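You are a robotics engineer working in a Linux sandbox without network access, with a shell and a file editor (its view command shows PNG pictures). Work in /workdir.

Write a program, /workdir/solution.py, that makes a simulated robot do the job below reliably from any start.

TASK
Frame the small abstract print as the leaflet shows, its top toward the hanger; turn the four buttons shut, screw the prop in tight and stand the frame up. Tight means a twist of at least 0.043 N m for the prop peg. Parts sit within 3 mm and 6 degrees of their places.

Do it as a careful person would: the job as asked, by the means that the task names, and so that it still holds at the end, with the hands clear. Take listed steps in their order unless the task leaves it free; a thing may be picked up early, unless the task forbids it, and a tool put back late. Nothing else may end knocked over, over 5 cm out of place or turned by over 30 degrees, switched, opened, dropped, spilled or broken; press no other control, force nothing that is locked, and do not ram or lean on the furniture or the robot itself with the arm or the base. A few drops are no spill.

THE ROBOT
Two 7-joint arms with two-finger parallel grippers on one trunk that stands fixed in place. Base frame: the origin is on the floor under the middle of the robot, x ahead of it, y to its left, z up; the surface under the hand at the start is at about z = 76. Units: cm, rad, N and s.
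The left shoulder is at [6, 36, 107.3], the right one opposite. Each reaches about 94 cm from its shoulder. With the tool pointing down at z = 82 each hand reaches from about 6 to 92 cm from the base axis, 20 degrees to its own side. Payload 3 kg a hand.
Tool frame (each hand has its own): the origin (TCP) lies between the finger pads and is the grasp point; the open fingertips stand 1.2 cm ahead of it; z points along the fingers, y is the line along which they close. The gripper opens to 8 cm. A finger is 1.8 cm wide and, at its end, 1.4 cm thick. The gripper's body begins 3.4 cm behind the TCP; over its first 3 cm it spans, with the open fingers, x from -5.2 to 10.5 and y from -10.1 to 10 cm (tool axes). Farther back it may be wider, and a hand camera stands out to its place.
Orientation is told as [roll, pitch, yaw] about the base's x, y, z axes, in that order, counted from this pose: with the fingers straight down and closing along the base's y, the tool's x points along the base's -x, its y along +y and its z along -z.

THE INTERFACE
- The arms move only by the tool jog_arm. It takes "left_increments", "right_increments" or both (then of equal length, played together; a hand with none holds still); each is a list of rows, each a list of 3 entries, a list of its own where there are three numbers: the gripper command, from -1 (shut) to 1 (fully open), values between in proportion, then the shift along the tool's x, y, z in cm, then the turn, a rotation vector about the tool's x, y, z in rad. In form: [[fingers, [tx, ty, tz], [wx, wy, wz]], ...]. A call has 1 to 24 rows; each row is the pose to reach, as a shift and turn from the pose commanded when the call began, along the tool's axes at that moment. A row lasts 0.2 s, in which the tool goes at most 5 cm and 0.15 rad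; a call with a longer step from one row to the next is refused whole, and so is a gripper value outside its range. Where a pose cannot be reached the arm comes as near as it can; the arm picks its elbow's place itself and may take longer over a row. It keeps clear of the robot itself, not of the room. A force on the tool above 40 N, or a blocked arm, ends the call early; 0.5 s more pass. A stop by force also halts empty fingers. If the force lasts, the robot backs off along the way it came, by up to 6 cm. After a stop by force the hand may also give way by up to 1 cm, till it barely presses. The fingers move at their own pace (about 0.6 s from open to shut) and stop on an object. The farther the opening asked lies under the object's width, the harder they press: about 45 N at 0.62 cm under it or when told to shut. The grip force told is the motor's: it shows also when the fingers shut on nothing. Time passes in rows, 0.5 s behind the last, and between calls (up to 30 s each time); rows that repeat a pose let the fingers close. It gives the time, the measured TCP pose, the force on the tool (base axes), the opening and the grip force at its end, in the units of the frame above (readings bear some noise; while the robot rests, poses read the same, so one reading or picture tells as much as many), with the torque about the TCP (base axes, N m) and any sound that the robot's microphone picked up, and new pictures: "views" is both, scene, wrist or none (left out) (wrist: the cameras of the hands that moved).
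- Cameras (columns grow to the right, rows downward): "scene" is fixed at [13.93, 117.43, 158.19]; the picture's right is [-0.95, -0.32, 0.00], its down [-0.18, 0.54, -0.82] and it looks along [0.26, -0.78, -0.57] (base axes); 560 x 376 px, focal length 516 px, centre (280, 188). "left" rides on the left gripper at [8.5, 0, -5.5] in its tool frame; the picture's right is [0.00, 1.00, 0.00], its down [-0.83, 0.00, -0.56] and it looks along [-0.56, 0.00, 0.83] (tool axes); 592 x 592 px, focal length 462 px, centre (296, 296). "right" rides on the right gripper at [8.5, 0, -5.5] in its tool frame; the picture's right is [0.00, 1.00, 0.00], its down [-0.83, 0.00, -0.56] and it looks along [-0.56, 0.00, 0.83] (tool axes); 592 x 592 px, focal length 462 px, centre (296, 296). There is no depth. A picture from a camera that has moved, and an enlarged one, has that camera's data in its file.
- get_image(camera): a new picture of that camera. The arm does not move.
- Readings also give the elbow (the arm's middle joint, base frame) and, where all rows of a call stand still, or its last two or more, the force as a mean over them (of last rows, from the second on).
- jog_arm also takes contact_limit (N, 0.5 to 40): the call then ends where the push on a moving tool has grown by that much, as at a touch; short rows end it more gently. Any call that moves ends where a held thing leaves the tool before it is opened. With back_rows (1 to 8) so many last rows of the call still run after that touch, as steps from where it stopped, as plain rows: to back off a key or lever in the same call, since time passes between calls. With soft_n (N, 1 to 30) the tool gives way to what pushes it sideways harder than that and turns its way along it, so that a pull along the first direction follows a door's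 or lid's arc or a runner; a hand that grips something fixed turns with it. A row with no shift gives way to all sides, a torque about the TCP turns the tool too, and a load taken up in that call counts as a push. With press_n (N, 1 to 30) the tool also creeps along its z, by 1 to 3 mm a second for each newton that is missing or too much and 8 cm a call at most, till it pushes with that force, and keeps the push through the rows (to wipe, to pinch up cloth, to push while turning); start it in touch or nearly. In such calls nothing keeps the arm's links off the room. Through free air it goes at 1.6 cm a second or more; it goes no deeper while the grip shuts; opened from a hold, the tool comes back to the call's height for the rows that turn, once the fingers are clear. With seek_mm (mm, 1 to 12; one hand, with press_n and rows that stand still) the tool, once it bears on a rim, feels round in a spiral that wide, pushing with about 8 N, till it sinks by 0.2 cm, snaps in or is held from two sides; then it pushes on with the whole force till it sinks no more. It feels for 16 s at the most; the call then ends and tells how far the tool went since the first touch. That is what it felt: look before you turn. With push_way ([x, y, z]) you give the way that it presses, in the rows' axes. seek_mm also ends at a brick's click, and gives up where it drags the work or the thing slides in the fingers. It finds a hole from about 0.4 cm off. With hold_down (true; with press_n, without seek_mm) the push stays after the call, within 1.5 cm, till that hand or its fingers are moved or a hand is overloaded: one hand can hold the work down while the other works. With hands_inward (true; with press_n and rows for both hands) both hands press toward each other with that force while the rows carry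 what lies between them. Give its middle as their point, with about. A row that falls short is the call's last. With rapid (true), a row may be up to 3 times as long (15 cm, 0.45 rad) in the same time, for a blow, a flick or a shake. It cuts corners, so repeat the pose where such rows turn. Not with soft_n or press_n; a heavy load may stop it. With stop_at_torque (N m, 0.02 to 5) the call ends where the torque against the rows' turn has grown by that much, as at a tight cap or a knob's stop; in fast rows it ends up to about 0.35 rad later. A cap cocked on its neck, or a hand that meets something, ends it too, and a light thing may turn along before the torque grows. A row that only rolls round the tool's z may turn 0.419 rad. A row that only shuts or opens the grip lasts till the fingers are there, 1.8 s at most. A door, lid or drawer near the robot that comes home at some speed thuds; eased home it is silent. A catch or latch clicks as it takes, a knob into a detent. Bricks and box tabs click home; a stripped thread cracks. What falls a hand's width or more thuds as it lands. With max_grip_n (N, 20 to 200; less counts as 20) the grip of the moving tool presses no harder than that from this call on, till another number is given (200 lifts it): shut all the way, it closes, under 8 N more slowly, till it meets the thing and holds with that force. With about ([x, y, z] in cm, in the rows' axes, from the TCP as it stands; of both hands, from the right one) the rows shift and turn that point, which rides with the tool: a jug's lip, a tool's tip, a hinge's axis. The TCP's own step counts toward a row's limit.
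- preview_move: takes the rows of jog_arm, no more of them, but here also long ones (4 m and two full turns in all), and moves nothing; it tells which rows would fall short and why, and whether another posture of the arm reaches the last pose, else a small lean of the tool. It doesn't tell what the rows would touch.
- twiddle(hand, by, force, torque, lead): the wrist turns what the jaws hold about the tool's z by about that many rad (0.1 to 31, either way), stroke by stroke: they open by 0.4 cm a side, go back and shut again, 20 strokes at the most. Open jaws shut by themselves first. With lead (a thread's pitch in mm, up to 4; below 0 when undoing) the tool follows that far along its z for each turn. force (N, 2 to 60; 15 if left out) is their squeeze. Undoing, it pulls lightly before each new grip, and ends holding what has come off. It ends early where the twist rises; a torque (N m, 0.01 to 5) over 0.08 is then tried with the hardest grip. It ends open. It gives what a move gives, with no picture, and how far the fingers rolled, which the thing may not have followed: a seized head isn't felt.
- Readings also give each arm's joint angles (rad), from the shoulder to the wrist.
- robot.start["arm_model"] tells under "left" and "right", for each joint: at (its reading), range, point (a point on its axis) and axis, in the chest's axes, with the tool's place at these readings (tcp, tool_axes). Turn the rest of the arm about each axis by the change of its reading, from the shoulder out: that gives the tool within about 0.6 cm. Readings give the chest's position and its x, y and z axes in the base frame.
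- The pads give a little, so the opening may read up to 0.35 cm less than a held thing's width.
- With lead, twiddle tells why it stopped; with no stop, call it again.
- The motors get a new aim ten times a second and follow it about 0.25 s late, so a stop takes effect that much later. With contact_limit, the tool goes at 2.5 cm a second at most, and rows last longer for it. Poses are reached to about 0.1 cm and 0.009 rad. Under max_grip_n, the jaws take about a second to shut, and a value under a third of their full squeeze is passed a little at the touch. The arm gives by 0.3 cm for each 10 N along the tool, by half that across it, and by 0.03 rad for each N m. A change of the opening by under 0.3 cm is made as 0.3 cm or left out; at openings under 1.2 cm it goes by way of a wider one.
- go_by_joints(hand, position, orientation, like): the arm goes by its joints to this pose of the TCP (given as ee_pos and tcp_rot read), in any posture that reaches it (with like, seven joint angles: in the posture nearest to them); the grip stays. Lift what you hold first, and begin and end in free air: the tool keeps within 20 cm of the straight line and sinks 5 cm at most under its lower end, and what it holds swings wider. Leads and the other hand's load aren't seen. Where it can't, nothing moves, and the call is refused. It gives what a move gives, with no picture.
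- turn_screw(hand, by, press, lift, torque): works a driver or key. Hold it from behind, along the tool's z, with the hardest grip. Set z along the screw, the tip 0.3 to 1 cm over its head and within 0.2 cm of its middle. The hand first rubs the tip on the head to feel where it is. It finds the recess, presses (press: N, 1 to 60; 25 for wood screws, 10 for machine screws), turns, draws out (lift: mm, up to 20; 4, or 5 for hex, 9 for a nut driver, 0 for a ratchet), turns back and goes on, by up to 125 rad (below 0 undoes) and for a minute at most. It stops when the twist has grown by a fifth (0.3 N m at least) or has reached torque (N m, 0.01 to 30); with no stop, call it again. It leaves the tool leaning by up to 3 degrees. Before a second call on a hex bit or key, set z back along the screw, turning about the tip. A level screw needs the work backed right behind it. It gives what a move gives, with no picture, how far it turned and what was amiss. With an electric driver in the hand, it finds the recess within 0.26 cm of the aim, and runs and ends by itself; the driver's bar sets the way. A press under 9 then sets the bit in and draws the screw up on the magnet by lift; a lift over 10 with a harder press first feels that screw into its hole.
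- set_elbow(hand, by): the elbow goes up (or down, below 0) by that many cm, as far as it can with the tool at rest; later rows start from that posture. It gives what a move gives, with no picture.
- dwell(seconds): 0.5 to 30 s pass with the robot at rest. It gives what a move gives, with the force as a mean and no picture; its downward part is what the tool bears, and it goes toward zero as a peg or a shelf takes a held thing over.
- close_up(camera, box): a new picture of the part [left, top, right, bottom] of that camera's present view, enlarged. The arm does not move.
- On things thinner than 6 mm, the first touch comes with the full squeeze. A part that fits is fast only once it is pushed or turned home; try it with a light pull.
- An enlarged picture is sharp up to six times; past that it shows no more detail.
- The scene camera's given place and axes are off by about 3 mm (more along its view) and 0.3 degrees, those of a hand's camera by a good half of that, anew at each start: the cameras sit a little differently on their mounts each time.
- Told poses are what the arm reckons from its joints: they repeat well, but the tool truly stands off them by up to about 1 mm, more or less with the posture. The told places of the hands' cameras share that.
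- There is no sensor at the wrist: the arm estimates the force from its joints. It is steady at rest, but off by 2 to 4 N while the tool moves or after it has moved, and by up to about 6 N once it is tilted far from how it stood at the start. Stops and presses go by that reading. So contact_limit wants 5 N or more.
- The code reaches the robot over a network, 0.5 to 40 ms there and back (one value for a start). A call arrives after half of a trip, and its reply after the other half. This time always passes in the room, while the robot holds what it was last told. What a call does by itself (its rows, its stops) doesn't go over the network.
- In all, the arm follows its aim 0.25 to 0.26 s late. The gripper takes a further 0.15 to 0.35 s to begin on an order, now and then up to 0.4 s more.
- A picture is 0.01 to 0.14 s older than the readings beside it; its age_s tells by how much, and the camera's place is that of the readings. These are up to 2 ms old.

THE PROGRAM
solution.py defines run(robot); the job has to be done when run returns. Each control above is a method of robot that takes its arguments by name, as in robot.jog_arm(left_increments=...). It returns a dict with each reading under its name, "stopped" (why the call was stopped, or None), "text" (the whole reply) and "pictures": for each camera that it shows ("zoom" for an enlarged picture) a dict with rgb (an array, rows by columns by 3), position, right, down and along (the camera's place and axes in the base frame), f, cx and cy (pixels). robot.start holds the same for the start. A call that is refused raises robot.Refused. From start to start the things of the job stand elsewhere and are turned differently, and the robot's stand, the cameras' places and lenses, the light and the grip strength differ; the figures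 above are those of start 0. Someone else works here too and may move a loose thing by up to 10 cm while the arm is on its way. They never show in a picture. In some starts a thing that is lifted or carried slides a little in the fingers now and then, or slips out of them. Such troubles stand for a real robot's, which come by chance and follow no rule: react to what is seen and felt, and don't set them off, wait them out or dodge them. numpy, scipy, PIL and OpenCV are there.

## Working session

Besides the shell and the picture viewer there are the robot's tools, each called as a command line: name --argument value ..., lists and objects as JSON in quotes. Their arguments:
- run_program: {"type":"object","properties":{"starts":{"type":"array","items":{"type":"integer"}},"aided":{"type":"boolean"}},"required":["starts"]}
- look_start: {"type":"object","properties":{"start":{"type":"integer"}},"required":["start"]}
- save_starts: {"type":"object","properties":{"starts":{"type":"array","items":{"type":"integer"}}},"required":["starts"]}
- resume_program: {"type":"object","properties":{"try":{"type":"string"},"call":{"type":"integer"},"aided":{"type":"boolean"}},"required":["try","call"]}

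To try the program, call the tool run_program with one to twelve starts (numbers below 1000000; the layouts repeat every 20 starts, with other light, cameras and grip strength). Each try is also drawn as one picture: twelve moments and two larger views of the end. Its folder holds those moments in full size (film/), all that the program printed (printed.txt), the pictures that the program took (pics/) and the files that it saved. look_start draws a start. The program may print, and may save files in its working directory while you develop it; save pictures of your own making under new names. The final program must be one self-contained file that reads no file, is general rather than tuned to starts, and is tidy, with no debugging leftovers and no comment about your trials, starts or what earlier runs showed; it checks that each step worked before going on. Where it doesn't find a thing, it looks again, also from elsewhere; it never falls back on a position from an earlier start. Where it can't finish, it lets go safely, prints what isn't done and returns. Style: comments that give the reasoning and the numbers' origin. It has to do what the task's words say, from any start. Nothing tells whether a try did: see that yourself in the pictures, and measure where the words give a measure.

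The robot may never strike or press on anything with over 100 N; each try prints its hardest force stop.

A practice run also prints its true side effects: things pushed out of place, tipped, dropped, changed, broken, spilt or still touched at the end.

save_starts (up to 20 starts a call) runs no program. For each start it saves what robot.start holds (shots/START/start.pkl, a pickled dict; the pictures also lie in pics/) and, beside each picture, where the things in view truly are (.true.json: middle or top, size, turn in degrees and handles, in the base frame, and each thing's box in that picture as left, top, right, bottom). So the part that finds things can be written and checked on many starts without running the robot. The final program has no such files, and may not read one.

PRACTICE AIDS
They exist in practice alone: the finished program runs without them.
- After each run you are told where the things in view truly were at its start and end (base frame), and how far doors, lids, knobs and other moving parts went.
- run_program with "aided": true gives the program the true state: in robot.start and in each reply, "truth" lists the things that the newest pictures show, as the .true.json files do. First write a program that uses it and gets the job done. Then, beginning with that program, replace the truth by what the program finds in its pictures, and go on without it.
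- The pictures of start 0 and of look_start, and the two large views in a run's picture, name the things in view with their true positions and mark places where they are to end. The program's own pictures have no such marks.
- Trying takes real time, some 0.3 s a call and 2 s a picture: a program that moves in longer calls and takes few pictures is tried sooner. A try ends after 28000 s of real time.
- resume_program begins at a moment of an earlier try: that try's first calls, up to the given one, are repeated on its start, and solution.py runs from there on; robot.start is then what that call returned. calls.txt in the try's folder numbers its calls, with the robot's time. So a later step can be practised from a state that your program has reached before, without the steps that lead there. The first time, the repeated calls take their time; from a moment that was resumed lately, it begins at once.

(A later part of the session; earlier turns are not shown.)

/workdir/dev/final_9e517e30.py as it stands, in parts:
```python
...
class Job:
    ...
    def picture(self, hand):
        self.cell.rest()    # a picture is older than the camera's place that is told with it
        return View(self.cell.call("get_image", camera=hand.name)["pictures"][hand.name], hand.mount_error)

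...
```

View /workdir/runs/078_start109/pics/162_right.png

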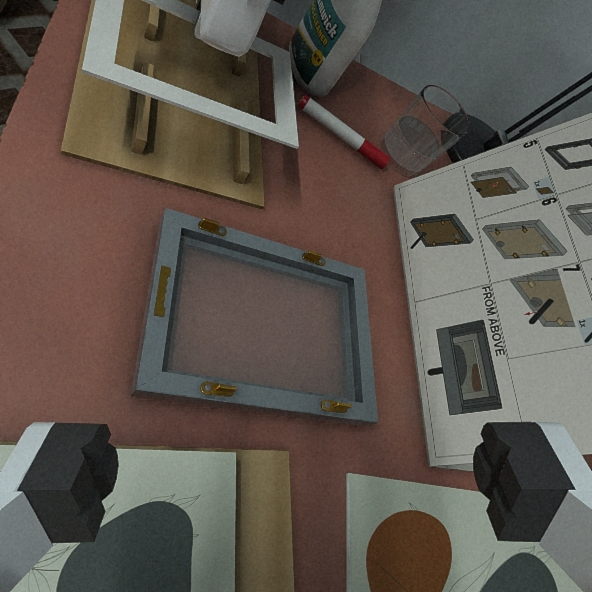

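View /workdir/runs/078_start109/film.png

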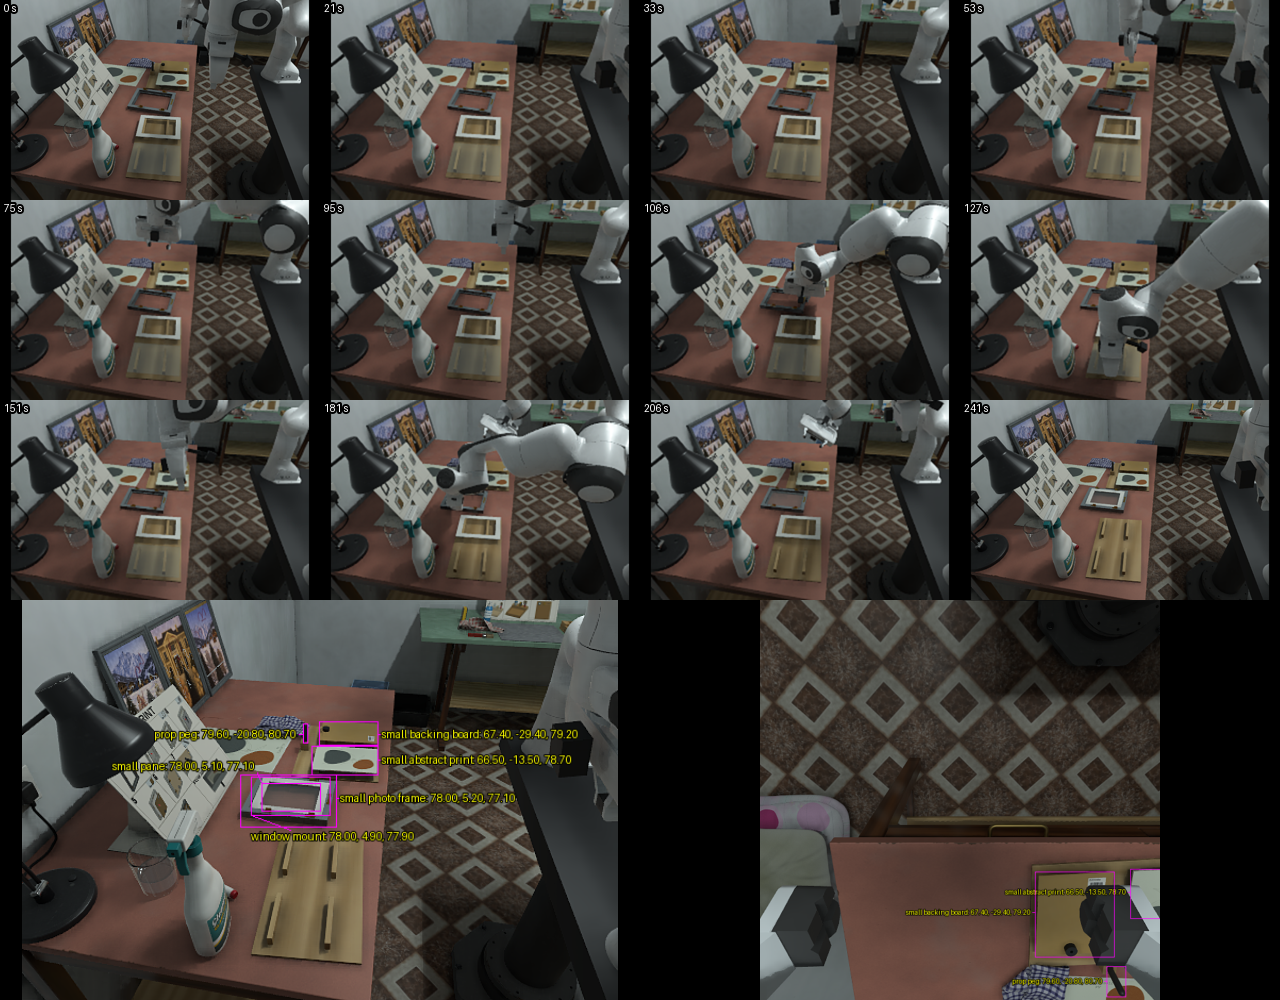

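View /workdir/runs/078_start109/pics/171_right.png

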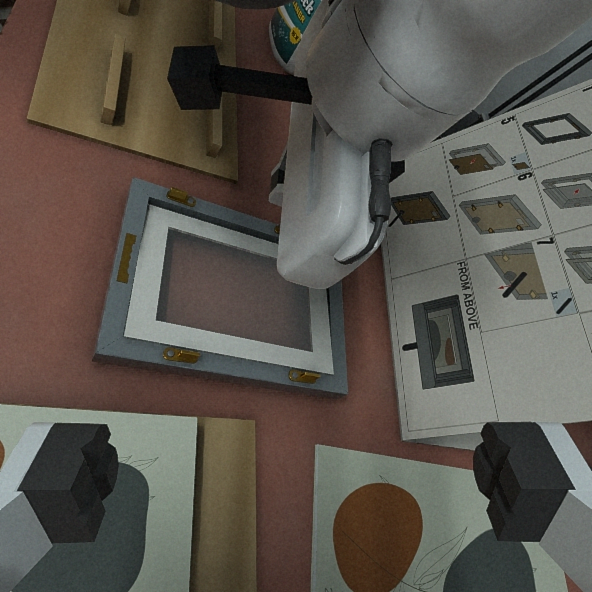

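```bash
cd /workdir; cat runs/078_start109/printed.txt; ls runs | tail -30; grep -l "slid(" runs/*/printed.txt | wc -l; grep -oh "slid([^)]*)\|ih([^)]*)" runs/0[3-7]*/printed.txt | sort | uniq -c | sort -rn | head -60; cat all_truth.txt | head -40
```

```text
Stopped: the plate does not show in the hand. Not done: the window mount, the print, the backing, the buttons, the peg, standing the frame up.
066_start119
067_start108
068_start108
069_start108
070_start108
071_start108
072_start108
073_start103
073_start108
073_start111
073_start116
074_start103
074_start108
074_start111
074_start115
074_start119
075_start108
076_start108
077_start100
077_start101
077_start102
077_start104
077_start105
078_start107
078_start109
078_start112
078_start113
078_start117
079_start109
080_start109
6
      4 slid(%.2f %.2f %.1f)
      1 slid(-1.94 0.23 -0.1)
      1 slid(-0.12 -0.23 0.0)
      1 ih(0.8 -0.0)
      1 ih(0.4 0.1)
      1 ih(0.3 0.0)
      1 ih(0.3 -0.8)
      1 ih(0.3 -0.2)
      1 ih(0.1 0.4)
      1 ih(-0.8 -0.0)
      1 ih(-0.2 -0.7)
      1 ih(-0.1 -0.9)
      1 ih(-0.0 -0.8)
--- 0
   small photo frame [51.3, 15.6, 77.1] [16.0, 21.1, 2.3] 83.0 [76.0, 78.3]   
   small pane [48.0, 50.0, 78.7] [12.7, 17.8, 0.3] -90.0 [78.6, 78.9]   
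   window mount [48.0, 34.0, 78.7] [12.7, 17.8, 0.3] -90.0 [78.6, 78.9]   
   small abstract print [45.9, -6.7, 78.7] [12.7, 17.8, 0.3] -89.0 [78.6, 78.9]   
   small backing board [46.1, -22.7, 79.2] [12.7, 17.8, 1.3] 91.0 [78.6, 79.9]   
   prop peg [58.8, -14.5, 80.7] [1.2, 1.2, 8.3] -89.0 [76.6, 84.9]   
   spray bottle trigger [62.4, 58.6, 98.5] None None None [62.4, 58.2, 100.8] [[62.2, 59.3, 98.0]] -0.0
   spray bottle [63.0, 55.0, 89.5] [11.1, 5.8, 27.0] -80.0 [76.0, 103.0]   
   lower right turn button [56.1, 22.3, 78.6] None None None [57.1, 22.1, 78.2] [[55.8, 22.3, 78.9]] 0.0
   checked cloth [69.9, -23.2, 76.6] None None None   
   dry-wipe marker [67.6, 44.6, 76.9] [1.8, 1.8, 12.8] -108.0 [75.8, 78.0]   
   sand abstract print [80.7, -8.3, 76.0] None None None   
   kitten print [80.9, -8.1, 76.1] None None None   
   rust abstract print [81.1, -8.0, 76.1] None None None   
   pane board [48.0, 42.0, 77.3] [30.0, 19.0, 2.6] -90.0 [76.0, 78.6]   
   marker cap [72.5, 43.0, 76.9] [1.9, 2.2, 4.2] -108.0 [75.7, 78.1]   
--- 1
   small photo frame [43.1, 6.0, 77.1] [16.0, 21.1, 2.3] 80.0 [76.0, 78.3]   
   small pane [36.3, 40.7, 78.7] [12.7, 17.8, 0.3] -88.0 [78.6, 78.9]   
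   window mount [36.9, 24.7, 78.7] [12.7, 17.8, 0.3] -88.0 [78.6, 78.9]   
   small abstract print [37.0, -13.8, 78.8] [12.7, 17.8, 0.3] -89.0 [78.6, 79.0]   
   small backing board [37.3, -29.8, 79.3] [12.7, 17.8, 1.3] 91.0 [78.6, 80.0]   
   prop peg [49.8, -21.6, 80.8] [1.2, 1.2, 8.3] -89.0 [76.7, 85.0]   
   spray bottle trigger [52.4, 48.6, 98.5] None None None [52.4, 48.2, 100.8] [[52.3, 49.3, 98.0]] -0.0
   checked cloth [59.8, -33.3, 76.6] None None None   
   lower left turn button [47.8, -2.2, 78.6] None None None [46.8, -2.0, 78.2] [[48.0, -2.2, 78.9]] 0.0
   sand abstract print [70.6, -18.3, 76.0] None None None   
   kitten print [70.8, -18.2, 76.1] None None None   
   rust abstract print [71.1, -18.1, 76.1] None None None   
   upper right turn button [38.0, 14.2, 78.6] None None None [39.0, 14.0, 78.2] [[37.7, 14.2, 78.9]] 0.0
   spray bottle [53.0, 45.0, 89.5] [11.1, 5.8, 27.0] -80.0 [76.0, 103.0]   
   print board [39.7, -21.7, 77.6] [30.0, 24.0, 3.2] -89.0 [76.0, 79.3]   
   lower right turn button [48.3, 12.4, 78.6] None None None [49.3, 12.2, 78.2] [[48.0, 12.4, 78.9]] 0.0
--- 2
   small photo frame [61.2, 18.2, 77.1] [16.0, 21.1, 2.3] 89.0 [76.0, 78.3]   
   small pane [50.4, 51.7, 78.7] [12.7, 17.8, 0.3] -89.0 [78.6, 78.9]   
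   window mount [50.8, 35.7, 78.7] [12.7, 17.8, 0.3] -89.0 [78.6, 78.9]   
   small abstract print [52.3, -4.7, 78.7] [12.7, 17.8, 0.3] -95.0 [78.6, 78.9]   
   small backing board [50.9, -20.7, 79.2] [12.7, 17.8, 1.3] 85.0 [78.6, 79.9]   
```

run_program --starts '[123,126,128,130,131,134,135,136,138,139,140,149]'

```text
start 123: the program ran to its end; ended at 737 s after 357 calls; force stops 0; side effects: none; picture: runs/081_start123/film.png
truly, at the start (base frame, cm): small photo frame middle [65.6, 4.6, 77.1], turned 91.0 degrees; small pane middle [57.3, 38.8, 78.7], turned -92.0 degrees; window mount middle [56.7, 22.8, 78.7], turned -92.0 degrees; small abstract print middle [57.2, -18.0, 78.7], turned -90.0 degrees; small backing board middle [57.3, -34.0, 79.2], turned 90.0 degrees; prop peg middle [69.9, -26.0, 80.7], turned -90.0 degrees; upper right turn button middle [58.9, 11.6, 78.6], turned to 0.0 degrees (shut 0.0, open 180.0); lower right turn button middle [69.4, 11.9, 78.6], turned to 0.0 degrees (shut 0.0, open 180.0); pane board middle [57.0, 30.8, 77.3], turned -92.0 degrees; spray bottle trigger middle [72.4, 48.6, 98.5], turned to -0.0 degrees (shut 0.0, open 20.0); print board middle [59.7, -25.9, 77.6], turned -90.0 degrees; upper left turn button middle [61.2, -2.7, 78.6], turned to 0.0 degrees (shut 0.0, open 180.0); spray bottle middle [73.0, 45.0, 89.5], turned -80.0 degrees; lower left turn button middle [71.7, -2.5, 78.6], turned to 0.0 degrees (shut 0.0, open 180.0); dry-wipe marker middle [77.6, 34.6, 76.9], turned -108.0 degrees; left table drawer middle [64.7, 19.0, 67.1], slid to 0.0 (shut 0.0, open 34.0)
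truly, at the end (base frame, cm): small photo frame middle [72.0, 0.4, 86.3], turned 90.0 degrees; small backing board middle [73.4, 0.4, 85.9], turned 90.0 degrees; prop peg middle [75.0, 0.4, 77.7], turned -85.0 degrees; spray bottle trigger middle [72.4, 48.6, 98.5], turned to -0.0 degrees (shut 0.0, open 20.0)
truly, parts that move: upper right turn button turns from 0 (shut) to 180 (open) degrees: 0 at the start, 0 to 91.5 on the way, 91.5 at the end; lower right turn button turns from 0 (shut) to 180 (open) degrees: 0 at the start, 0 to 92.8 on the way, 92.8 at the end; spray bottle trigger turns from 0 (shut) to 20 (open) degrees: -0 at the start, -0 to -0 on the way, -0 at the end; upper left turn button turns from 0 (shut) to 180 (open) degrees: 0 at the start, 0 to 90.2 on the way, 90.2 at the end; lower left turn button turns from 0 (shut) to 180 (open) degrees: 0 at the start, 0 to 88.6 on the way, 88.6 at the end; left table drawer slides from 0 (shut) to 340 (open) mm: 0 at the start, 0 to 0 on the way, 0 at the end; right table drawer slides from 0 (shut) to 340 (open) mm: 0 at the start, 0 to 0 on the way, 0 at the end
The print is framed and the frame stands.

start 126: the program ran to its end; ended at 727 s after 352 calls; force stops 0; side effects: none; picture: runs/081_start126/film.png
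truly, at the start (base frame, cm): small photo frame middle [54.9, 15.7, 77.1], turned 89.0 degrees; small pane middle [47.6, 51.9, 78.7], turned -95.0 degrees; window mount middle [46.2, 35.9, 78.7], turned -95.0 degrees; small abstract print middle [46.5, -3.6, 78.7], turned -89.0 degrees; small backing board middle [46.7, -19.6, 79.2], turned 91.0 degrees; prop peg middle [59.3, -11.4, 80.7], turned -89.0 degrees; print board middle [49.1, -11.6, 77.6], turned -89.0 degrees; spray bottle trigger middle [62.4, 58.6, 98.5], turned to -0.0 degrees (shut 0.0, open 20.0); lower left turn button middle [60.8, 8.4, 78.6], turned to 0.0 degrees (shut 0.0, open 180.0); checked cloth middle [69.9, -23.2, 76.6], its own corners [[76.4, -27.8, 76.5], [78.1, -30.6, 76.3], [78.6, -30.0, 76.1], [70.2, -22.1, 77.0]], 26% lying open; upper right turn button middle [48.6, 23.1, 78.6], turned to 0.0 degrees (shut 0.0, open 180.0); upper left turn button middle [50.3, 8.6, 78.6], turned to 0.0 degrees (shut 0.0, open 180.0); pane board middle [46.9, 43.9, 77.3], turned -95.0 degrees; spray bottle middle [63.0, 55.0, 89.5], turned -80.0 degrees; lower right turn button middle [59.1, 22.8, 78.6], turned to 0.0 degrees (shut 0.0, open 180.0); sand abstract print middle [80.6, -8.3, 76.0], its own corners [[66.5, 3.1, 76.0], [65.2, -17.9, 76.0], [94.8, -19.7, 76.0], [96.1, 1.3, 76.0]], 100% lying open
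truly, at the end (base frame, cm): small photo frame middle [61.3, 14.9, 86.3], turned 90.0 degrees; small pane middle [61.2, 15.0, 86.2], turned -90.0 degrees; window mount middle [61.5, 15.0, 86.1], turned -90.0 degrees; small abstract print middle [61.8, 15.0, 86.0], turned -90.0 degrees; small backing board middle [62.6, 15.0, 85.9], turned 90.0 degrees; prop peg middle [64.2, 14.9, 77.7], turned -85.0 degrees; spray bottle trigger middle [62.4, 58.6, 98.5], turned to -0.0 degrees (shut 0.0, open 20.0); spray bottle middle [63.0, 55.0, 89.5], turned -80.0 degrees; pane board middle [46.9, 43.9, 77.3], turned -95.0 degrees
truly, parts that move: spray bottle trigger turns from 0 (shut) to 20 (open) degrees: -0 at the start, -0 to -0 on the way, -0 at the end; lower left turn button turns from 0 (shut) to 180 (open) degrees: 0 at the start, 0 to 88.6 on the way, 88.6 at the end; upper right turn button turns from 0 (shut) to 180 (open) degrees: 0 at the start, 0 to 91.4 on the way, 91.4 at the end; upper left turn button turns from 0 (shut) to 180 (open) degrees: 0 at the start, 0 to 90.5 on the way, 90.5 at the end; lower right turn button turns from 0 (shut) to 180 (open) degrees: 0 at the start, 0 to 91.7 on the way, 91.7 at the end; left table drawer slides from 0 (shut) to 340 (open) mm: 0 at the start, 0 to 0 on the way, 0 at the end; right table drawer slides from 0 (shut) to 340 (open) mm: 0 at the start, 0 to 0 on the way, 0 at the end
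The print is framed and the frame stands.

start 128: the program ran to its end; ended at 718 s after 349 calls; force stops 0; side effects: none; picture: runs/081_start128/film.png
truly, at the start (base frame, cm): small photo frame middle [55.7, 5.1, 77.1], turned -89.0 degrees; small pane middle [41.5, 41.6, 78.7], turned -91.0 degrees; window mount middle [41.3, 25.6, 78.7], turned -91.0 degrees; small abstract print middle [40.8, -18.6, 78.7], turned -89.0 degrees; small backing board middle [41.2, -34.6, 79.2], turned 91.0 degrees; prop peg middle [53.7, -26.2, 80.7], turned -89.0 degrees; upper left turn button middle [60.0, 12.4, 78.6], turned to 0.0 degrees (shut 0.0, open 180.0); lower left turn button middle [49.5, 12.2, 78.6], turned to 0.0 degrees (shut 0.0, open 180.0); spray bottle trigger middle [57.4, 48.6, 98.5], turned to -0.0 degrees (shut 0.0, open 20.0); spray bottle middle [58.0, 45.0, 89.5], turned -80.0 degrees; dry-wipe marker middle [62.6, 34.6, 76.9], turned -108.0 degrees; print board middle [43.5, -26.5, 77.6], turned -89.0 degrees; marker cap middle [67.5, 33.0, 76.9], turned -108.0 degrees; lower right turn button middle [51.8, -2.1, 78.6], turned to 0.0 degrees (shut 0.0, open 180.0); pane board middle [41.4, 33.6, 77.3], turned -91.0 degrees; tumbler middle [73.0, 36.0, 80.6], turned -90.0 degrees
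truly, at the end (base frame, cm): small photo frame middle [55.7, 2.8, 86.3], turned 89.0 degrees; window mount middle [55.9, 2.9, 86.1], turned -91.0 degrees; small abstract print middle [56.2, 2.9, 86.0], turned -91.0 degrees; small backing board middle [57.0, 2.8, 85.9], turned 89.0 degrees; prop peg middle [58.6, 2.8, 77.7], turned -87.0 degrees; spray bottle trigger middle [57.4, 48.6, 98.5], turned to -0.0 degrees (shut 0.0, open 20.0); spray bottle middle [58.0, 45.0, 89.5], turned -80.0 degrees; pane board middle [41.4, 33.6, 77.3], turned -91.0 degrees
truly, parts that move: upper left turn button turns from 0 (shut) to 180 (open) degrees: 0 at the start, 0 to 91.3 on the way, 91.3 at the end; lower left turn button turns from 0 (shut) to 180 (open) degrees: 0 at the start, 0 to 90.6 on the way, 90.6 at the end; spray bottle trigger turns from 0 (shut) to 20 (open) degrees: -0 at the start, -0 to -0 on the way, -0 at the end; lower right turn button turns from 0 (shut) to 180 (open) degrees: 0 at the start, 0 to 92.2 on the way, 92.2 at the end; upper right turn button turns from 0 (shut) to 180 (open) degrees: 0 at the start, 0 to 92.3 on the way, 92.3 at the end; left table drawer slides from 0 (shut) to 340 (open) mm: 0 at the start, 0 to 0 on the way, 0 at the end; right table drawer slides from 0 (shut) to 340 (open) mm: 0 at the start, 0 to 0 on the way, 0 at the end
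The print is framed and the frame stands.

start 130: the program ran to its end; ended at 733 s after 357 calls; force stops 0; side effects: none; picture: runs/081_start130/film.png
truly, at the start (base frame, cm): small photo frame middle [59.8, 1.5, 77.1], turned 92.0 degrees; small pane middle [52.7, 38.2, 78.7], turned -90.0 degrees; window mount middle [52.8, 22.2, 78.7], turned -90.0 degrees; small abstract print middle [51.1, -19.2, 78.7], turned -89.0 degrees; small backing board middle [51.4, -35.2, 79.2], turned 91.0 degrees; prop peg middle [63.9, -26.8, 80.7], turned -89.0 degrees; spray bottle trigger middle [67.4, 43.6, 98.5], turned to -0.0 degrees (shut 0.0, open 20.0); spray bottle middle [68.0, 40.0, 89.5], turned -80.0 degrees; dry-wipe marker middle [72.6, 29.6, 76.9], turned -108.0 degrees; lower right turn button middle [63.6, 8.8, 78.6], turned to 0.0 degrees (shut 0.0, open 180.0); pane board middle [52.7, 30.2, 77.3], turned -90.0 degrees; marker cap middle [77.5, 28.0, 76.9], turned -108.0 degrees; upper right turn button middle [53.1, 8.5, 78.6], turned to 0.0 degrees (shut 0.0, open 180.0); tumbler middle [83.0, 31.0, 80.6], turned -90.0 degrees; print board middle [53.7, -27.1, 77.6], turned -89.0 degrees; framing leaflet middle [89.2, 6.3, 88.4], turned -90.0 degrees
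truly, at the end (base frame, cm): small photo frame middle [65.8, 0.8, 86.3], turned 90.0 degrees; small pane middle [65.8, 0.9, 86.2], turned -90.0 degrees; window mount middle [66.1, 0.9, 86.1], turned -90.0 degrees; small abstract print middle [66.4, 0.9, 86.0], turned -90.0 degrees; small backing board middle [67.2, 0.9, 85.9], turned 90.0 degrees; prop peg middle [68.8, 0.9, 77.7], turned -87.0 degrees
truly, parts that move: spray bottle trigger turns from 0 (shut) to 20 (open) degrees: -0 at the start, -0 to -0 on the way, -0 at the end; lower right turn button turns from 0 (shut) to 180 (open) degrees: 0 at the start, 0 to 92 on the way, 92 at the end; upper right turn button turns from 0 (shut) to 180 (open) degrees: 0 at the start, 0 to 91.6 on the way, 91.6 at the end; left table drawer slides from 0 (shut) to 340 (open) mm: 0 at the start, 0 to 0 on the way, 0 at the end; upper left turn button turns from 0 (shut) to 180 (open) degrees: 0 at the start, 0 to 89.5 on the way, 89.5 at the end; lower left turn button turns from 0 (shut) to 180 (open) degrees: 0 at the start, 0 to 88.6 on the way, 88.6 at the end; right table drawer slides from 0 (shut) to 340 (open) mm: 0 at the start, 0 to 0 on the way, 0 at the end
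The print is framed and the frame stands.

start 131: the program ran to its end; ended at 729 s after 357 calls; force stops 0; side effects: none; picture: runs/081_start131/film.png
truly, at the start (base frame, cm): small photo frame middle [50.0, 1.7, 77.1], turned 97.0 degrees; small pane middle [41.0, 36.7, 78.7], turned -87.0 degrees; window mount middle [41.8, 20.7, 78.7], turned -87.0 degrees; small abstract print middle [41.3, -21.6, 78.7], turned -92.0 degrees; small backing board middle [40.7, -37.6, 79.2], turned 88.0 degrees; prop peg middle [53.6, -29.9, 80.7], turned -92.0 degrees; lower right turn button middle [53.1, 9.3, 78.6], turned to 0.0 degrees (shut 0.0, open 180.0); upper right turn button middle [42.7, 8.0, 78.6], turned to 0.0 degrees (shut 0.0, open 180.0); print board middle [43.5, -29.7, 77.6], turned -92.0 degrees; checked cloth middle [64.9, -38.2, 76.6], its own corners [[71.4, -42.8, 76.5], [73.1, -45.6, 76.3], [73.6, -45.0, 76.1], [65.2, -37.1, 77.0]], 26% lying open; lower left turn button middle [56.8, -4.7, 78.6], turned to 0.0 degrees (shut 0.0, open 180.0); spray bottle trigger middle [57.4, 43.6, 98.5], turned to -0.0 degrees (shut 0.0, open 20.0); dry-wipe marker middle [62.6, 29.6, 76.9], turned -108.0 degrees; spray bottle middle [58.0, 40.0, 89.5], turned -80.0 degrees; framing leaflet middle [80.1, 6.2, 88.4], turned -91.0 degrees; marker cap middle [67.5, 28.0, 76.9], turned -108.0 degrees
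truly, at the end (base frame, cm): small photo frame middle [55.9, -1.3, 86.3], turned 90.0 degrees; small pane middle [55.8, -1.2, 86.2], turned -90.0 degrees; window mount middle [56.1, -1.2, 86.1], turned -90.0 degrees; small abstract print middle [56.4, -1.2, 86.0], turned -90.0 degrees; small backing board middle [57.2, -1.2, 86.0], turned 90.0 degrees; prop peg middle [58.8, -1.2, 77.7], turned -81.0 degrees; spray bottle trigger middle [57.4, 43.6, 98.5], turned to -0.0 degrees (shut 0.0, open 20.0); spray bottle middle [58.0, 40.0, 89.5], turned -80.0 degrees
truly, parts that move: lower right turn button turns from 0 (shut) to 180 (open) degrees: 0 at the start, 0 to 91.6 on the way, 91.6 at the end; upper right turn button turns from 0 (shut) to 180 (open) degrees: 0 at the start, 0 to 91.7 on the way, 91.7 at the end; lower left turn button turns from 0 (shut) to 180 (open) degrees: 0 at the start, 0 to 88.2 on the way, 88.2 at the end; spray bottle trigger turns from 0 (shut) to 20 (open) degrees: -0 at the start, -0 to -0 on the way, -0 at the end; upper left turn button turns from 0 (shut) to 180 (open) degrees: 0 at the start, 0 to 90.1 on the way, 90 at the end; left table drawer slides from 0 (shut) to 340 (open) mm: 0 at the start, 0 to 0 on the way, 0 at the end; right table drawer slides from 0 (shut) to 340 (open) mm: 0 at the start, 0 to 0 on the way, 0 at the end
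The print is framed and the frame stands.

start 134: the program ran to its end; ended at 741 s after 358 calls; force stops 0; side effects: none; picture: runs/081_start134/film.png
truly, at the start (base frame, cm): small photo frame middle [60.7, 6.4, 77.1], turned -95.0 degrees; small pane middle [45.9, 43.0, 78.7], turned -87.0 degrees; window mount middle [46.6, 27.0, 78.7], turned -87.0 degrees; small abstract print middle [47.1, -14.9, 78.8], turned -89.0 degrees; small backing board middle [47.5, -30.9, 79.3], turned 91.0 degrees; prop peg middle [59.9, -22.4, 80.8], turned -88.0 degrees; spray bottle trigger middle [62.4, 48.6, 98.5], turned to -0.0 degrees (shut 0.0, open 20.0); spray bottle middle [63.0, 45.0, 89.5], turned -80.0 degrees; print board middle [49.8, -22.8, 77.6], turned -89.0 degrees; lower left turn button middle [55.3, 14.1, 78.6], turned to 0.0 degrees (shut 0.0, open 180.0); checked cloth middle [69.8, -33.3, 76.6], its own corners [[76.5, -37.8, 76.5], [78.1, -40.6, 76.3], [78.7, -40.0, 76.1], [70.2, -32.2, 76.9]], 26% lying open; upper left turn button middle [65.8, 13.2, 78.6], turned to 0.0 degrees (shut 0.0, open 180.0); dry-wipe marker middle [67.6, 34.6, 76.9], turned -108.0 degrees; pane board middle [46.3, 35.0, 77.3], turned -87.0 degrees; upper right turn button middle [66.5, -1.3, 78.6], turned to 0.0 degrees (shut 0.0, open 180.0); sand abstract print middle [80.7, -18.3, 76.0], its own corners [[66.5, -6.9, 76.0], [65.2, -27.9, 76.0], [94.9, -29.6, 76.0], [96.1, -8.7, 76.0]], 100% lying open
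truly, at the end (base frame, cm): small photo frame middle [60.9, 6.6, 86.3], turned 90.0 degrees; small abstract print middle [61.4, 6.7, 86.0], turned -90.0 degrees; small backing board middle [62.2, 6.6, 85.9], turned 90.0 degrees; prop peg middle [63.9, 6.6, 77.7], turned -83.0 degrees; pane board middle [46.3, 35.0, 77.3], turned -87.0 degrees
truly, parts that move: spray bottle trigger turns from 0 (shut) to 20 (open) degrees: -0 at the start, -0 to -0 on the way, -0 at the end; lower left turn button turns from 0 (shut) to 180 (open) degrees: 0 at the start, 0 to 88.1 on the way, 88.1 at the end; upper left turn button turns from 0 (shut) to 180 (open) degrees: 0 at the start, 0 to 89.5 on the way, 89.5 at the end; upper right turn button turns from 0 (shut) to 180 (open) degrees: 0 at the start, 0 to 89.8 on the way, 89.8 at the end; lower right turn button turns from 0 (shut) to 180 (open) degrees: 0 at the start, 0 to 92.3 on the way, 92.3 at the end; left table drawer slides from 0 (shut) to 340 (open) mm: 0 at the start, 0 to 0 on the way, 0 at the end
The print is framed and the frame stands.

start 135: the program ran to its end; ended at 723 s after 357 calls; force stops 0; side effects: none; picture: runs/081_start135/film.png
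truly, at the start (base frame, cm): small photo frame middle [59.3, 9.7, 77.1], turned 85.0 degrees; small pane middle [52.0, 45.3, 78.7], turned -88.0 degrees; window mount middle [52.6, 29.3, 78.7], turned -88.0 degrees; small abstract print middle [51.0, -10.4, 78.7], turned -87.0 degrees; small backing board middle [51.9, -26.3, 79.2], turned 93.0 degrees; prop peg middle [64.1, -17.8, 80.7], turned -87.0 degrees; upper right turn button middle [53.4, 17.4, 78.6], turned to 0.0 degrees (shut 0.0, open 180.0); lower right turn button middle [63.9, 16.6, 78.6], turned to 0.0 degrees (shut 0.0, open 180.0); print board middle [53.9, -18.2, 77.6], turned -87.0 degrees; pane board middle [52.3, 37.3, 77.3], turned -88.0 degrees; checked cloth middle [74.8, -28.2, 76.6], its own corners [[81.4, -32.8, 76.5], [83.1, -35.6, 76.3], [83.6, -35.0, 76.1], [75.2, -27.1, 77.0]], 26% lying open; spray bottle trigger middle [67.4, 53.6, 98.5], turned to -0.0 degrees (shut 0.0, open 20.0); spray bottle middle [68.0, 50.0, 89.5], turned -80.0 degrees; dry-wipe marker middle [72.6, 39.6, 76.9], turned -108.0 degrees; lower left turn button middle [64.7, 2.0, 78.6], turned to 0.0 degrees (shut 0.0, open 180.0); marker cap middle [77.5, 38.0, 76.9], turned -108.0 degrees
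truly, at the end (base frame, cm): small photo frame middle [65.6, 8.1, 86.3], turned 90.0 degrees; small pane middle [65.5, 8.2, 86.2], turned -90.0 degrees; window mount middle [65.8, 8.2, 86.1], turned -90.0 degrees; small abstract print middle [66.1, 8.2, 86.0], turned -90.0 degrees; small backing board middle [66.9, 8.2, 85.9], turned 90.0 degrees; prop peg middle [68.5, 8.2, 77.7], turned -85.0 degrees; spray bottle trigger middle [67.4, 53.6, 98.5], turned to -0.0 degrees (shut 0.0, open 20.0)
truly, parts that move: upper right turn button turns from 0 (shut) to 180 (open) degrees: 0 at the start, 0 to 91.4 on the way, 91.4 at the end; lower right turn button turns from 0 (shut) to 180 (open) degrees: 0 at the start, 0 to 92.6 on the way, 92.6 at the end; spray bottle trigger turns from 0 (shut) to 20 (open) degrees: -0 at the start, -0 to -0 on the way, -0 at the end; lower left turn button turns from 0 (shut) to 180 (open) degrees: 0 at the start, 0 to 87.2 on the way, 87.2 at the end; upper left turn button turns from 0 (shut) to 180 (open) degrees: 0 at the start, 0 to 88.9 on the way, 88.9 at the end; left table drawer slides from 0 (shut) to 340 (open) mm: 0 at the start, 0 to 0 on the way, 0 at the end
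The print is framed and the frame stands.

start 136: the program ran to its end; ended at 750 s after 374 calls; force stops 0; side effects: none; picture: runs/081_start136/film.png
truly, at the start (base frame, cm): small photo frame middle [56.0, 17.3, 77.1], turned 90.0 degrees; small pane middle [45.9, 53.1, 78.7], turned -87.0 degrees; window mount middle [46.9, 37.2, 78.7], turned -87.0 degrees; small abstract print middle [45.7, 0.1, 78.7], turned -89.0 degrees; small backing board middle [45.9, -15.9, 79.2], turned 91.0 degrees; prop peg middle [58.5, -7.6, 80.7], turned -89.0 degrees; pane board middle [46.4, 45.2, 77.3], turned -87.0 degrees; spray bottle trigger middle [62.4, 63.6, 98.5], turned to -0.0 degrees (shut 0.0, open 20.0); upper right turn button middle [49.6, 24.6, 78.6], turned to 0.0 degrees (shut 0.0, open 180.0); spray bottle middle [63.0, 60.0, 89.5], turned -80.0 degrees; lower right turn button middle [60.1, 24.5, 78.6], turned to 0.0 degrees (shut 0.0, open 180.0); lower left turn button middle [62.0, 10.1, 78.6], turned to 0.0 degrees (shut 0.0, open 180.0); print board middle [48.3, -7.9, 77.6], turned -89.0 degrees; upper left turn button middle [51.5, 10.1, 78.6], turned to 0.0 degrees (shut 0.0, open 180.0); dry-wipe marker middle [67.6, 49.6, 76.9], turned -108.0 degrees; left table drawer middle [54.7, 34.0, 67.1], slid to 0.0 (shut 0.0, open 34.0)
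truly, at the end (base frame, cm): small photo frame middle [60.5, 18.0, 86.3], turned 90.0 degrees; window mount middle [60.7, 18.1, 86.1], turned -90.0 degrees; small abstract print middle [61.0, 18.1, 86.0], turned -90.0 degrees; small backing board middle [61.8, 18.0, 85.9], turned 90.0 degrees; prop peg middle [63.4, 18.0, 77.7], turned -87.0 degrees; spray bottle trigger middle [62.4, 63.6, 98.5], turned to -0.0 degrees (shut 0.0, open 20.0); pane board middle [46.4, 45.2, 77.3], turned -87.0 degrees; spray bottle middle [63.0, 60.0, 89.5], turned -80.0 degrees
truly, parts that move: spray bottle trigger turns from 0 (shut) to 20 (open) degrees: -0 at the start, -0 to -0 on the way, -0 at the end; upper right turn button turns from 0 (shut) to 180 (open) degrees: 0 at the start, 0 to 92.5 on the way, 92.5 at the end; lower right turn button turns from 0 (shut) to 180 (open) degrees: 0 at the start, 0 to 92.4 on the way, 92.3 at the end; lower left turn button turns from 0 (shut) to 180 (open) degrees: 0 at the start, 0 to 89.5 on the way, 89.5 at the end; upper left turn button turns from 0 (shut) to 180 (open) degrees: 0 at the start, 0 to 91 on the way, 91 at the end; left table drawer slides from 0 (shut) to 340 (open) mm: 0 at the start, 0 to 0 on the way, 0 at the end; right table drawer slides from 0 (shut) to 340 (open) mm: 0 at the start, 0 to 0 on the way, 0 at the end
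The print is framed and the frame stands.

start 138: the program ran to its end; ended at 711 s after 350 calls; force stops 0; side effects: none; picture: runs/081_start138/film.png
truly, at the start (base frame, cm): small photo frame middle [51.8, 8.4, 77.1], turned 82.0 degrees; small pane middle [41.0, 47.9, 78.7], turned -86.0 degrees; window mount middle [42.1, 31.9, 78.7], turned -86.0 degrees; small abstract print middle [40.9, -11.2, 78.7], turned -89.0 degrees; small backing board middle [41.3, -27.2, 79.2], turned 91.0 degrees; prop peg middle [53.9, -19.0, 80.7], turned -89.0 degrees; checked cloth middle [64.9, -28.2, 76.6], its own corners [[71.4, -32.8, 76.5], [73.1, -35.6, 76.3], [73.6, -35.0, 76.1], [65.2, -27.1, 77.0]], 26% lying open; sand abstract print middle [75.6, -13.3, 76.0], its own corners [[61.5, -1.9, 76.0], [60.2, -22.9, 76.0], [89.8, -24.7, 76.0], [91.1, -3.7, 76.0]], 100% lying open; upper right turn button middle [46.4, 16.5, 78.6], turned to 0.0 degrees (shut 0.0, open 180.0); kitten print middle [75.8, -13.2, 76.1], its own corners [[61.6, -1.9, 76.1], [60.5, -22.9, 76.1], [90.1, -24.4, 76.1], [91.2, -3.5, 76.1]], 100% lying open; rust abstract print middle [76.1, -13.1, 76.1], its own corners [[61.7, -1.9, 76.1], [60.7, -22.9, 76.1], [90.4, -24.2, 76.1], [91.4, -3.2, 76.1]], 100% lying open; pane board middle [41.6, 39.9, 77.3], turned -86.0 degrees; lower right turn button middle [56.8, 15.0, 78.6], turned to 0.0 degrees (shut 0.0, open 180.0); spray bottle middle [58.0, 50.0, 89.5], turned -80.0 degrees; lower left turn button middle [56.7, 0.5, 78.6], turned to 0.0 degrees (shut 0.0, open 180.0); print board middle [43.6, -19.2, 77.6], turned -89.0 degrees
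truly, at the end (base frame, cm): small photo frame middle [55.4, 8.4, 86.3], turned 90.0 degrees; small pane middle [55.3, 8.5, 86.2], turned -90.0 degrees; window mount middle [55.6, 8.5, 86.1], turned -90.0 degrees; small abstract print middle [55.9, 8.5, 86.0], turned -90.0 degrees; small backing board middle [56.7, 8.5, 86.0], turned 90.0 degrees; prop peg middle [58.3, 8.5, 77.7], turned -86.0 degrees; spray bottle middle [58.0, 50.0, 89.5], turned -80.0 degrees; pane board middle [41.6, 39.9, 77.3], turned -86.0 degrees
truly, parts that move: upper right turn button turns from 0 (shut) to 180 (open) degrees: 0 at the start, 0 to 90.9 on the way, 90.9 at the end; lower right turn button turns from 0 (shut) to 180 (open) degrees: 0 at the start, 0 to 92 on the way, 92 at the end; lower left turn button turns from 0 (shut) to 180 (open) degrees: 0 at the start, 0 to 90.5 on the way, 90.5 at the end; upper left turn button turns from 0 (shut) to 180 (open) degrees: 0 at the start, 0 to 90.4 on the way, 90.4 at the end; left table drawer slides from 0 (shut) to 340 (open) mm: 0 at the start, 0 to 0 on the way, 0 at the end; right table drawer slides from 0 (shut) to 340 (open) mm: 0 at the start, 0 to 0 on the way, 0 at the end
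The print is framed and the frame stands.

start 139: the program ran to its end; ended at 723 s after 354 calls; force stops 0; side effects: none; picture: runs/081_start139/film.png
truly, at the start (base frame, cm): small photo frame middle [52.1, 3.8, 77.1], turned -84.0 degrees; small pane middle [37.2, 38.2, 78.7], turned -95.0 degrees; window mount middle [35.9, 22.3, 78.7], turned -95.0 degrees; small abstract print middle [36.5, -20.3, 78.7], turned -90.0 degrees; small backing board middle [36.6, -36.3, 79.2], turned 90.0 degrees; prop peg middle [49.3, -28.1, 80.7], turned -90.0 degrees; upper left turn button middle [55.8, 11.4, 78.6], turned to 0.0 degrees (shut 0.0, open 180.0); lower left turn button middle [45.4, 10.4, 78.6], turned to 0.0 degrees (shut 0.0, open 180.0); spray bottle middle [53.0, 40.0, 89.5], turned -80.0 degrees; dry-wipe marker middle [57.6, 29.6, 76.9], turned -108.0 degrees; marker cap middle [62.5, 28.0, 76.9], turned -108.0 degrees; tumbler middle [68.0, 31.0, 80.6], turned -90.0 degrees; framing leaflet middle [75.0, 6.8, 88.4], turned -90.0 degrees; sand abstract print middle [70.7, -23.3, 76.0], its own corners [[56.5, -11.9, 76.0], [55.2, -32.9, 76.0], [84.9, -34.6, 76.0], [86.1, -13.7, 76.0]], 100% lying open; kitten print middle [70.9, -23.1, 76.1], its own corners [[56.6, -11.9, 76.1], [55.5, -32.9, 76.1], [85.1, -34.4, 76.1], [86.2, -13.4, 76.1]], 100% lying open; rust abstract print middle [71.1, -23.0, 76.1], its own corners [[56.7, -11.9, 76.1], [55.7, -32.9, 76.1], [85.4, -34.2, 76.1], [86.4, -13.2, 76.1]], 100% lying open
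truly, at the end (base frame, cm): small photo frame middle [51.2, -0.7, 86.3], turned 90.0 degrees; small pane middle [51.1, -0.6, 86.2], turned -90.0 degrees; window mount middle [51.4, -0.6, 86.1], turned -90.0 degrees; small abstract print middle [51.7, -0.6, 86.0], turned -90.0 degrees; small backing board middle [52.5, -0.6, 86.0], turned 90.0 degrees; prop peg middle [54.1, -0.6, 77.7], turned -85.0 degrees; spray bottle trigger middle [52.4, 43.6, 98.5], turned to -0.0 degrees (shut 0.0, open 20.0); spray bottle middle [53.0, 40.0, 89.5], turned -80.0 degrees; pane board middle [36.5, 30.3, 77.3], turned -95.0 degrees
truly, parts that move: upper left turn button turns from 0 (shut) to 180 (open) degrees: 0 at the start, 0 to 90.3 on the way, 90.3 at the end; lower left turn button turns from 0 (shut) to 180 (open) degrees: 0 at the start, 0 to 89.3 on the way, 89.3 at the end; upper right turn button turns from 0 (shut) to 180 (open) degrees: 0 at the start, 0 to 91.4 on the way, 91.4 at the end; lower right turn button turns from 0 (shut) to 180 (open) degrees: 0 at the start, 0 to 92.3 on the way, 92.3 at the end; left table drawer slides from 0 (shut) to 340 (open) mm: 0 at the start, 0 to 0 on the way, 0 at the end; spray bottle trigger turns from 0 (shut) to 20 (open) degrees: -0 at the start, -0 to -0 on the way, -0 at the end
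The print is framed and the frame stands.

start 140: the program ran to its end; ended at 268 s after 165 calls; force stops 0; side effects: none; picture: runs/081_start140/film.png
truly, at the start (base frame, cm): small photo frame middle [51.3, 15.6, 77.1], turned 83.0 degrees; small pane middle [48.0, 50.0, 78.7], turned -90.0 degrees; window mount middle [48.0, 34.0, 78.7], turned -90.0 degrees; small abstract print middle [45.9, -6.7, 78.7], turned -89.0 degrees; small backing board middle [46.1, -22.7, 79.2], turned 91.0 degrees; prop peg middle [58.8, -14.5, 80.7], turned -89.0 degrees; checked cloth middle [69.9, -23.2, 76.6], its own corners [[76.4, -27.8, 76.5], [78.1, -30.6, 76.3], [78.6, -30.0, 76.1], [70.2, -22.1, 77.0]], 26% lying open; print board middle [48.5, -14.7, 77.6], turned -89.0 degrees; sand abstract print middle [80.6, -8.3, 76.0], its own corners [[66.5, 3.1, 76.0], [65.2, -17.9, 76.0], [94.8, -19.7, 76.0], [96.1, 1.3, 76.0]], 100% lying open; kitten print middle [80.9, -8.2, 76.1], its own corners [[66.6, 3.1, 76.1], [65.5, -17.9, 76.1], [95.1, -19.4, 76.1], [96.2, 1.5, 76.1]], 100% lying open; rust abstract print middle [81.1, -8.1, 76.1], its own corners [[66.7, 3.1, 76.1], [65.7, -17.9, 76.1], [95.4, -19.2, 76.1], [96.4, 1.8, 76.1]], 100% lying open; lower left turn button middle [56.4, 7.7, 78.6], turned to 0.0 degrees (shut 0.0, open 180.0); upper right turn button middle [45.7, 23.5, 78.6], turned to 0.0 degrees (shut 0.0, open 180.0); lower right turn button middle [56.1, 22.2, 78.6], turned to 0.0 degrees (shut 0.0, open 180.0); pane board middle [48.0, 42.0, 77.3], turned -90.0 degrees; upper left turn button middle [46.0, 8.9, 78.6], turned to 0.0 degrees (shut 0.0, open 180.0)
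truly, at the end (base frame, cm): small photo frame middle [58.4, 13.4, 77.1], turned 90.0 degrees; small pane middle [58.4, 13.4, 77.1], turned -90.0 degrees; window mount middle [58.3, 13.6, 77.9], turned -90.0 degrees; small abstract print middle [45.9, -6.7, 78.7], turned -89.0 degrees; small backing board middle [46.1, -22.7, 79.2], turned 91.0 degrees; prop peg middle [58.8, -14.5, 80.7], turned -89.0 degrees; spray bottle trigger middle [62.4, 58.6, 98.5], turned to -0.0 degrees (shut 0.0, open 20.0); spray bottle middle [63.0, 55.0, 89.5], turned -80.0 degrees; pane board middle [48.0, 42.0, 77.3], turned -90.0 degrees
truly, parts that move: lower left turn button turns from 0 (shut) to 180 (open) degrees: 0 at the start, 0 to 0 on the way, 0 at the end; upper right turn button turns from 0 (shut) to 180 (open) degrees: 0 at the start, 0 to 0 on the way, 0 at the end; lower right turn button turns from 0 (shut) to 180 (open) degrees: 0 at the start, 0 to 0 on the way, 0 at the end; upper left turn button turns from 0 (shut) to 180 (open) degrees: 0 at the start, 0 to 0 on the way, 0 at the end; left table drawer slides from 0 (shut) to 340 (open) mm: 0 at the start, 0 to 0 on the way, 0 at the end; spray bottle trigger turns from 0 (shut) to 20 (open) degrees: -0 at the start, -0 to -0 on the way, -0 at the end
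Stopped: the window mount is nowhere to be seen. Not done: the window mount, the print, the backing, the buttons, the peg, standing the frame up.

start 149: the program ran to its end; ended at 283 s after 168 calls; force stops 0; side effects: none; picture: runs/081_start149/film.png
truly, at the start (base frame, cm): small photo frame middle [74.2, 5.7, 77.1], turned 87.0 degrees; small pane middle [66.0, 40.4, 78.7], turned -85.0 degrees; window mount middle [67.3, 24.5, 78.7], turned -85.0 degrees; small abstract print middle [66.5, -13.5, 78.7], turned -87.0 degrees; small backing board middle [67.4, -29.4, 79.2], turned 93.0 degrees; prop peg middle [79.6, -20.8, 80.7], turned -87.0 degrees; pane board middle [66.7, 32.5, 77.3], turned -85.0 degrees; spray bottle trigger middle [82.4, 48.6, 98.5], turned to -0.0 degrees (shut 0.0, open 20.0); upper right turn button middle [68.0, 13.2, 78.6], turned to 0.0 degrees (shut 0.0, open 180.0); spray bottle middle [83.0, 45.0, 89.5], turned -80.0 degrees; print board middle [69.4, -21.3, 77.6], turned -87.0 degrees; lower right turn button middle [78.5, 12.7, 78.6], turned to 0.0 degrees (shut 0.0, open 180.0); dry-wipe marker middle [87.6, 34.6, 76.9], turned -108.0 degrees; upper left turn button middle [69.3, -1.3, 78.6], turned to 0.0 degrees (shut 0.0, open 180.0); left table drawer middle [74.7, 19.0, 67.1], slid to 0.0 (shut 0.0, open 34.0); marker cap middle [92.5, 33.0, 76.9], turned -108.0 degrees
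truly, at the end (base frame, cm): small photo frame middle [75.7, 4.2, 77.1], turned 97.0 degrees; small pane middle [78.7, 4.7, 78.3], turned -91.0 degrees; window mount middle [67.4, 24.5, 78.7], turned -85.0 degrees; small abstract print middle [66.4, -13.6, 78.7], turned -87.0 degrees; small backing board middle [67.4, -29.6, 79.2], turned 93.0 degrees; prop peg middle [79.8, -21.0, 80.7], turned -87.0 degrees
truly, parts that move: spray bottle trigger turns from 0 (shut) to 20 (open) degrees: -0 at the start, -0 to -0 on the way, -0 at the end; upper right turn button turns from 0 (shut) to 180 (open) degrees: 0 at the start, 0 to 0.1 on the way, 0.1 at the end; lower right turn button turns from 0 (shut) to 180 (open) degrees: 0 at the start, 0 to 0 on the way, 0 at the end; upper left turn button turns from 0 (shut) to 180 (open) degrees: 0 at the start, 0 to 0 on the way, 0 at the end; left table drawer slides from 0 (shut) to 340 (open) mm: 0 at the start, 0 to 0 on the way, 0 at the end; lower left turn button turns from 0 (shut) to 180 (open) degrees: 0 at the start, 0 to 0 on the way, 0 at the end
Stopped: the pane does not lie flat in the frame. Not done: the pane, the window mount, the print, the backing, the buttons, the peg, standing the frame up.
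```

```bash
cd /workdir; for s in 140 149; do echo == $s; sed -n 96,170p runs/081_start$s/calls.txt | tr '\n' ';' | sed 's/jog_arm/j/g; s/get_image/IMG/g; s/ s / /g'; echo; ls runs/081_start$s/pics/*.png | xargs -n1 basename | tr '\n' ' '; echo; done; cat dev/mont.py
```

```text
== 140
96 161.2 dwell;97 161.3 IMG;98 165.2 j;99 166.3 dwell;100 166.4 IMG;101 168.0 j;102 169.1 dwell;103 169.2 IMG;104 171.2 j;105 172.3 j;106 176.1 j;107 178.0 j;108 178.7 j;109 180.4 j;110 184.9 j;111 187.2 j;112 191.8 j;113 192.9 j;114 195.4 j;115 197.5 go_by_joints;116 200.4 j;117 201.5 dwell;118 201.5 IMG;119 204.3 j;120 205.6 j;121 206.8 j;122 208.1 j;123 208.8 j;124 210.0 dwell;125 210.0 IMG;126 212.5 j;127 213.7 dwell;128 213.7 IMG;129 215.4 j;130 216.5 j;131 219.9 j;132 220.7 go_by_joints;133 222.0 j;134 225.2 j;135 227.1 j;136 228.1 go_by_joints;137 231.4 j;138 234.7 j;139 235.4 go_by_joints;140 238.3 j;141 239.4 dwell;142 239.4 IMG;143 242.0 j;144 243.1 dwell;145 243.1 IMG;146 244.3 j;147 245.5 dwell;148 245.5 IMG;149 247.8 j;150 249.0 dwell;151 249.0 IMG;152 251.6 j;153 252.7 dwell;154 252.7 IMG;155 254.7 j;156 255.8 dwell;157 255.9 IMG;158 256.9 j;159 258.2 j;160 258.9 go_by_joints;161 261.0 j;162 261.8 j;163 264.1 j;164 264.9 go_by_joints;165 267.5 j;
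000_left.png 000_right.png 000_scene.png 011_left.png 018_right.png 025_left.png 033_right.png 037_right.png 041_right.png 044_right.png 048_right.png 056_left.png 059_left.png 063_left.png 067_left.png 070_left.png 078_left.png 093_left.png 099_left.png 110_left.png 120_right.png 123_right.png 127_right.png 144_left.png 152_right.png 155_right.png 172_left.png 175_left.png 178_left.png 181_left.png 185_left.png 188_left.png 
== 149
96 164.2 dwell;97 164.3 IMG;98 167.4 j;99 168.6 dwell;100 168.6 IMG;101 170.3 j;102 171.4 dwell;103 171.4 IMG;104 173.5 j;105 174.7 j;106 178.4 j;107 180.3 j;108 181.2 j;109 182.8 j;110 183.9 dwell;111 184.9 j;112 186.1 j;113 187.2 dwell;114 188.2 j;115 193.5 j;116 194.7 j;117 195.8 dwell;118 199.7 j;119 201.3 go_by_joints;120 202.8 j;121 205.3 j;122 206.4 dwell;123 206.4 IMG;124 208.2 j;125 209.3 dwell;126 209.4 IMG;127 212.2 j;128 213.3 dwell;129 213.3 IMG;130 216.6 j;131 217.7 dwell;132 218.8 j;133 220.1 j;134 221.2 dwell;135 222.2 j;136 227.6 j;137 228.7 j;138 229.9 dwell;139 232.3 j;140 233.5 dwell;141 233.5 IMG;142 237.5 j;143 239.4 j;144 240.9 j;145 242.7 j;146 248.0 j;147 249.2 j;148 251.0 j;149 252.2 dwell;150 252.2 IMG;151 255.4 j;152 257.5 j;153 259.0 j;154 261.3 j;155 266.7 j;156 267.8 j;157 268.9 dwell;158 270.7 j;159 271.8 dwell;160 271.9 IMG;161 272.7 j;162 274.0 j;163 274.8 go_by_joints;164 276.1 j;165 276.8 j;166 279.0 j;167 280.5 go_by_joints;168 283.2 j;
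000_left.png 000_right.png 000_scene.png 011_left.png 018_right.png 026_left.png 034_right.png 037_right.png 041_right.png 044_right.png 048_right.png 056_left.png 060_left.png 063_left.png 067_left.png 071_left.png 079_left.png 094_left.png 100_left.png 111_left.png 121_right.png 124_right.png 127_right.png 151_left.png 154_left.png 157_left.png 171_left.png 181_left.png 193_left.png 
import sys,cv2,numpy as np
# usage: mont.py out cols rot(0/1) scale files...
out,cols,r,sc=sys.argv[1],int(sys.argv[2]),int(sys.argv[3]),float(sys.argv[4])
ims=[]
import os
for f in sys.argv[5:]:
    i=cv2.imread(f)
    if r: i=i[::-1,::-1].copy()
    if sc!=1: i=cv2.resize(i,None,fx=sc,fy=sc,interpolation=cv2.INTER_AREA if sc<1 else cv2.INTER_CUBIC)
    cv2.putText(i,'/'.join(f.split('/')[-2:])[-34:],(4,14),0,0.45,(0,255,255),1)
    ims.append(i)
h=max(i.shape[0] for i in ims);w=max(i.shape[1] for i in ims)
ims=[cv2.copyMakeBorder(i,0,h-i.shape[0],0,w-i.shape[1],0) for i in ims]
while len(ims)%cols: ims.append(np.zeros_like(ims[0]))
cv2.imwrite(out,np.vstack([np.hstack(ims[k:k+cols]) for k in range(0,len(ims),cols)]))
```

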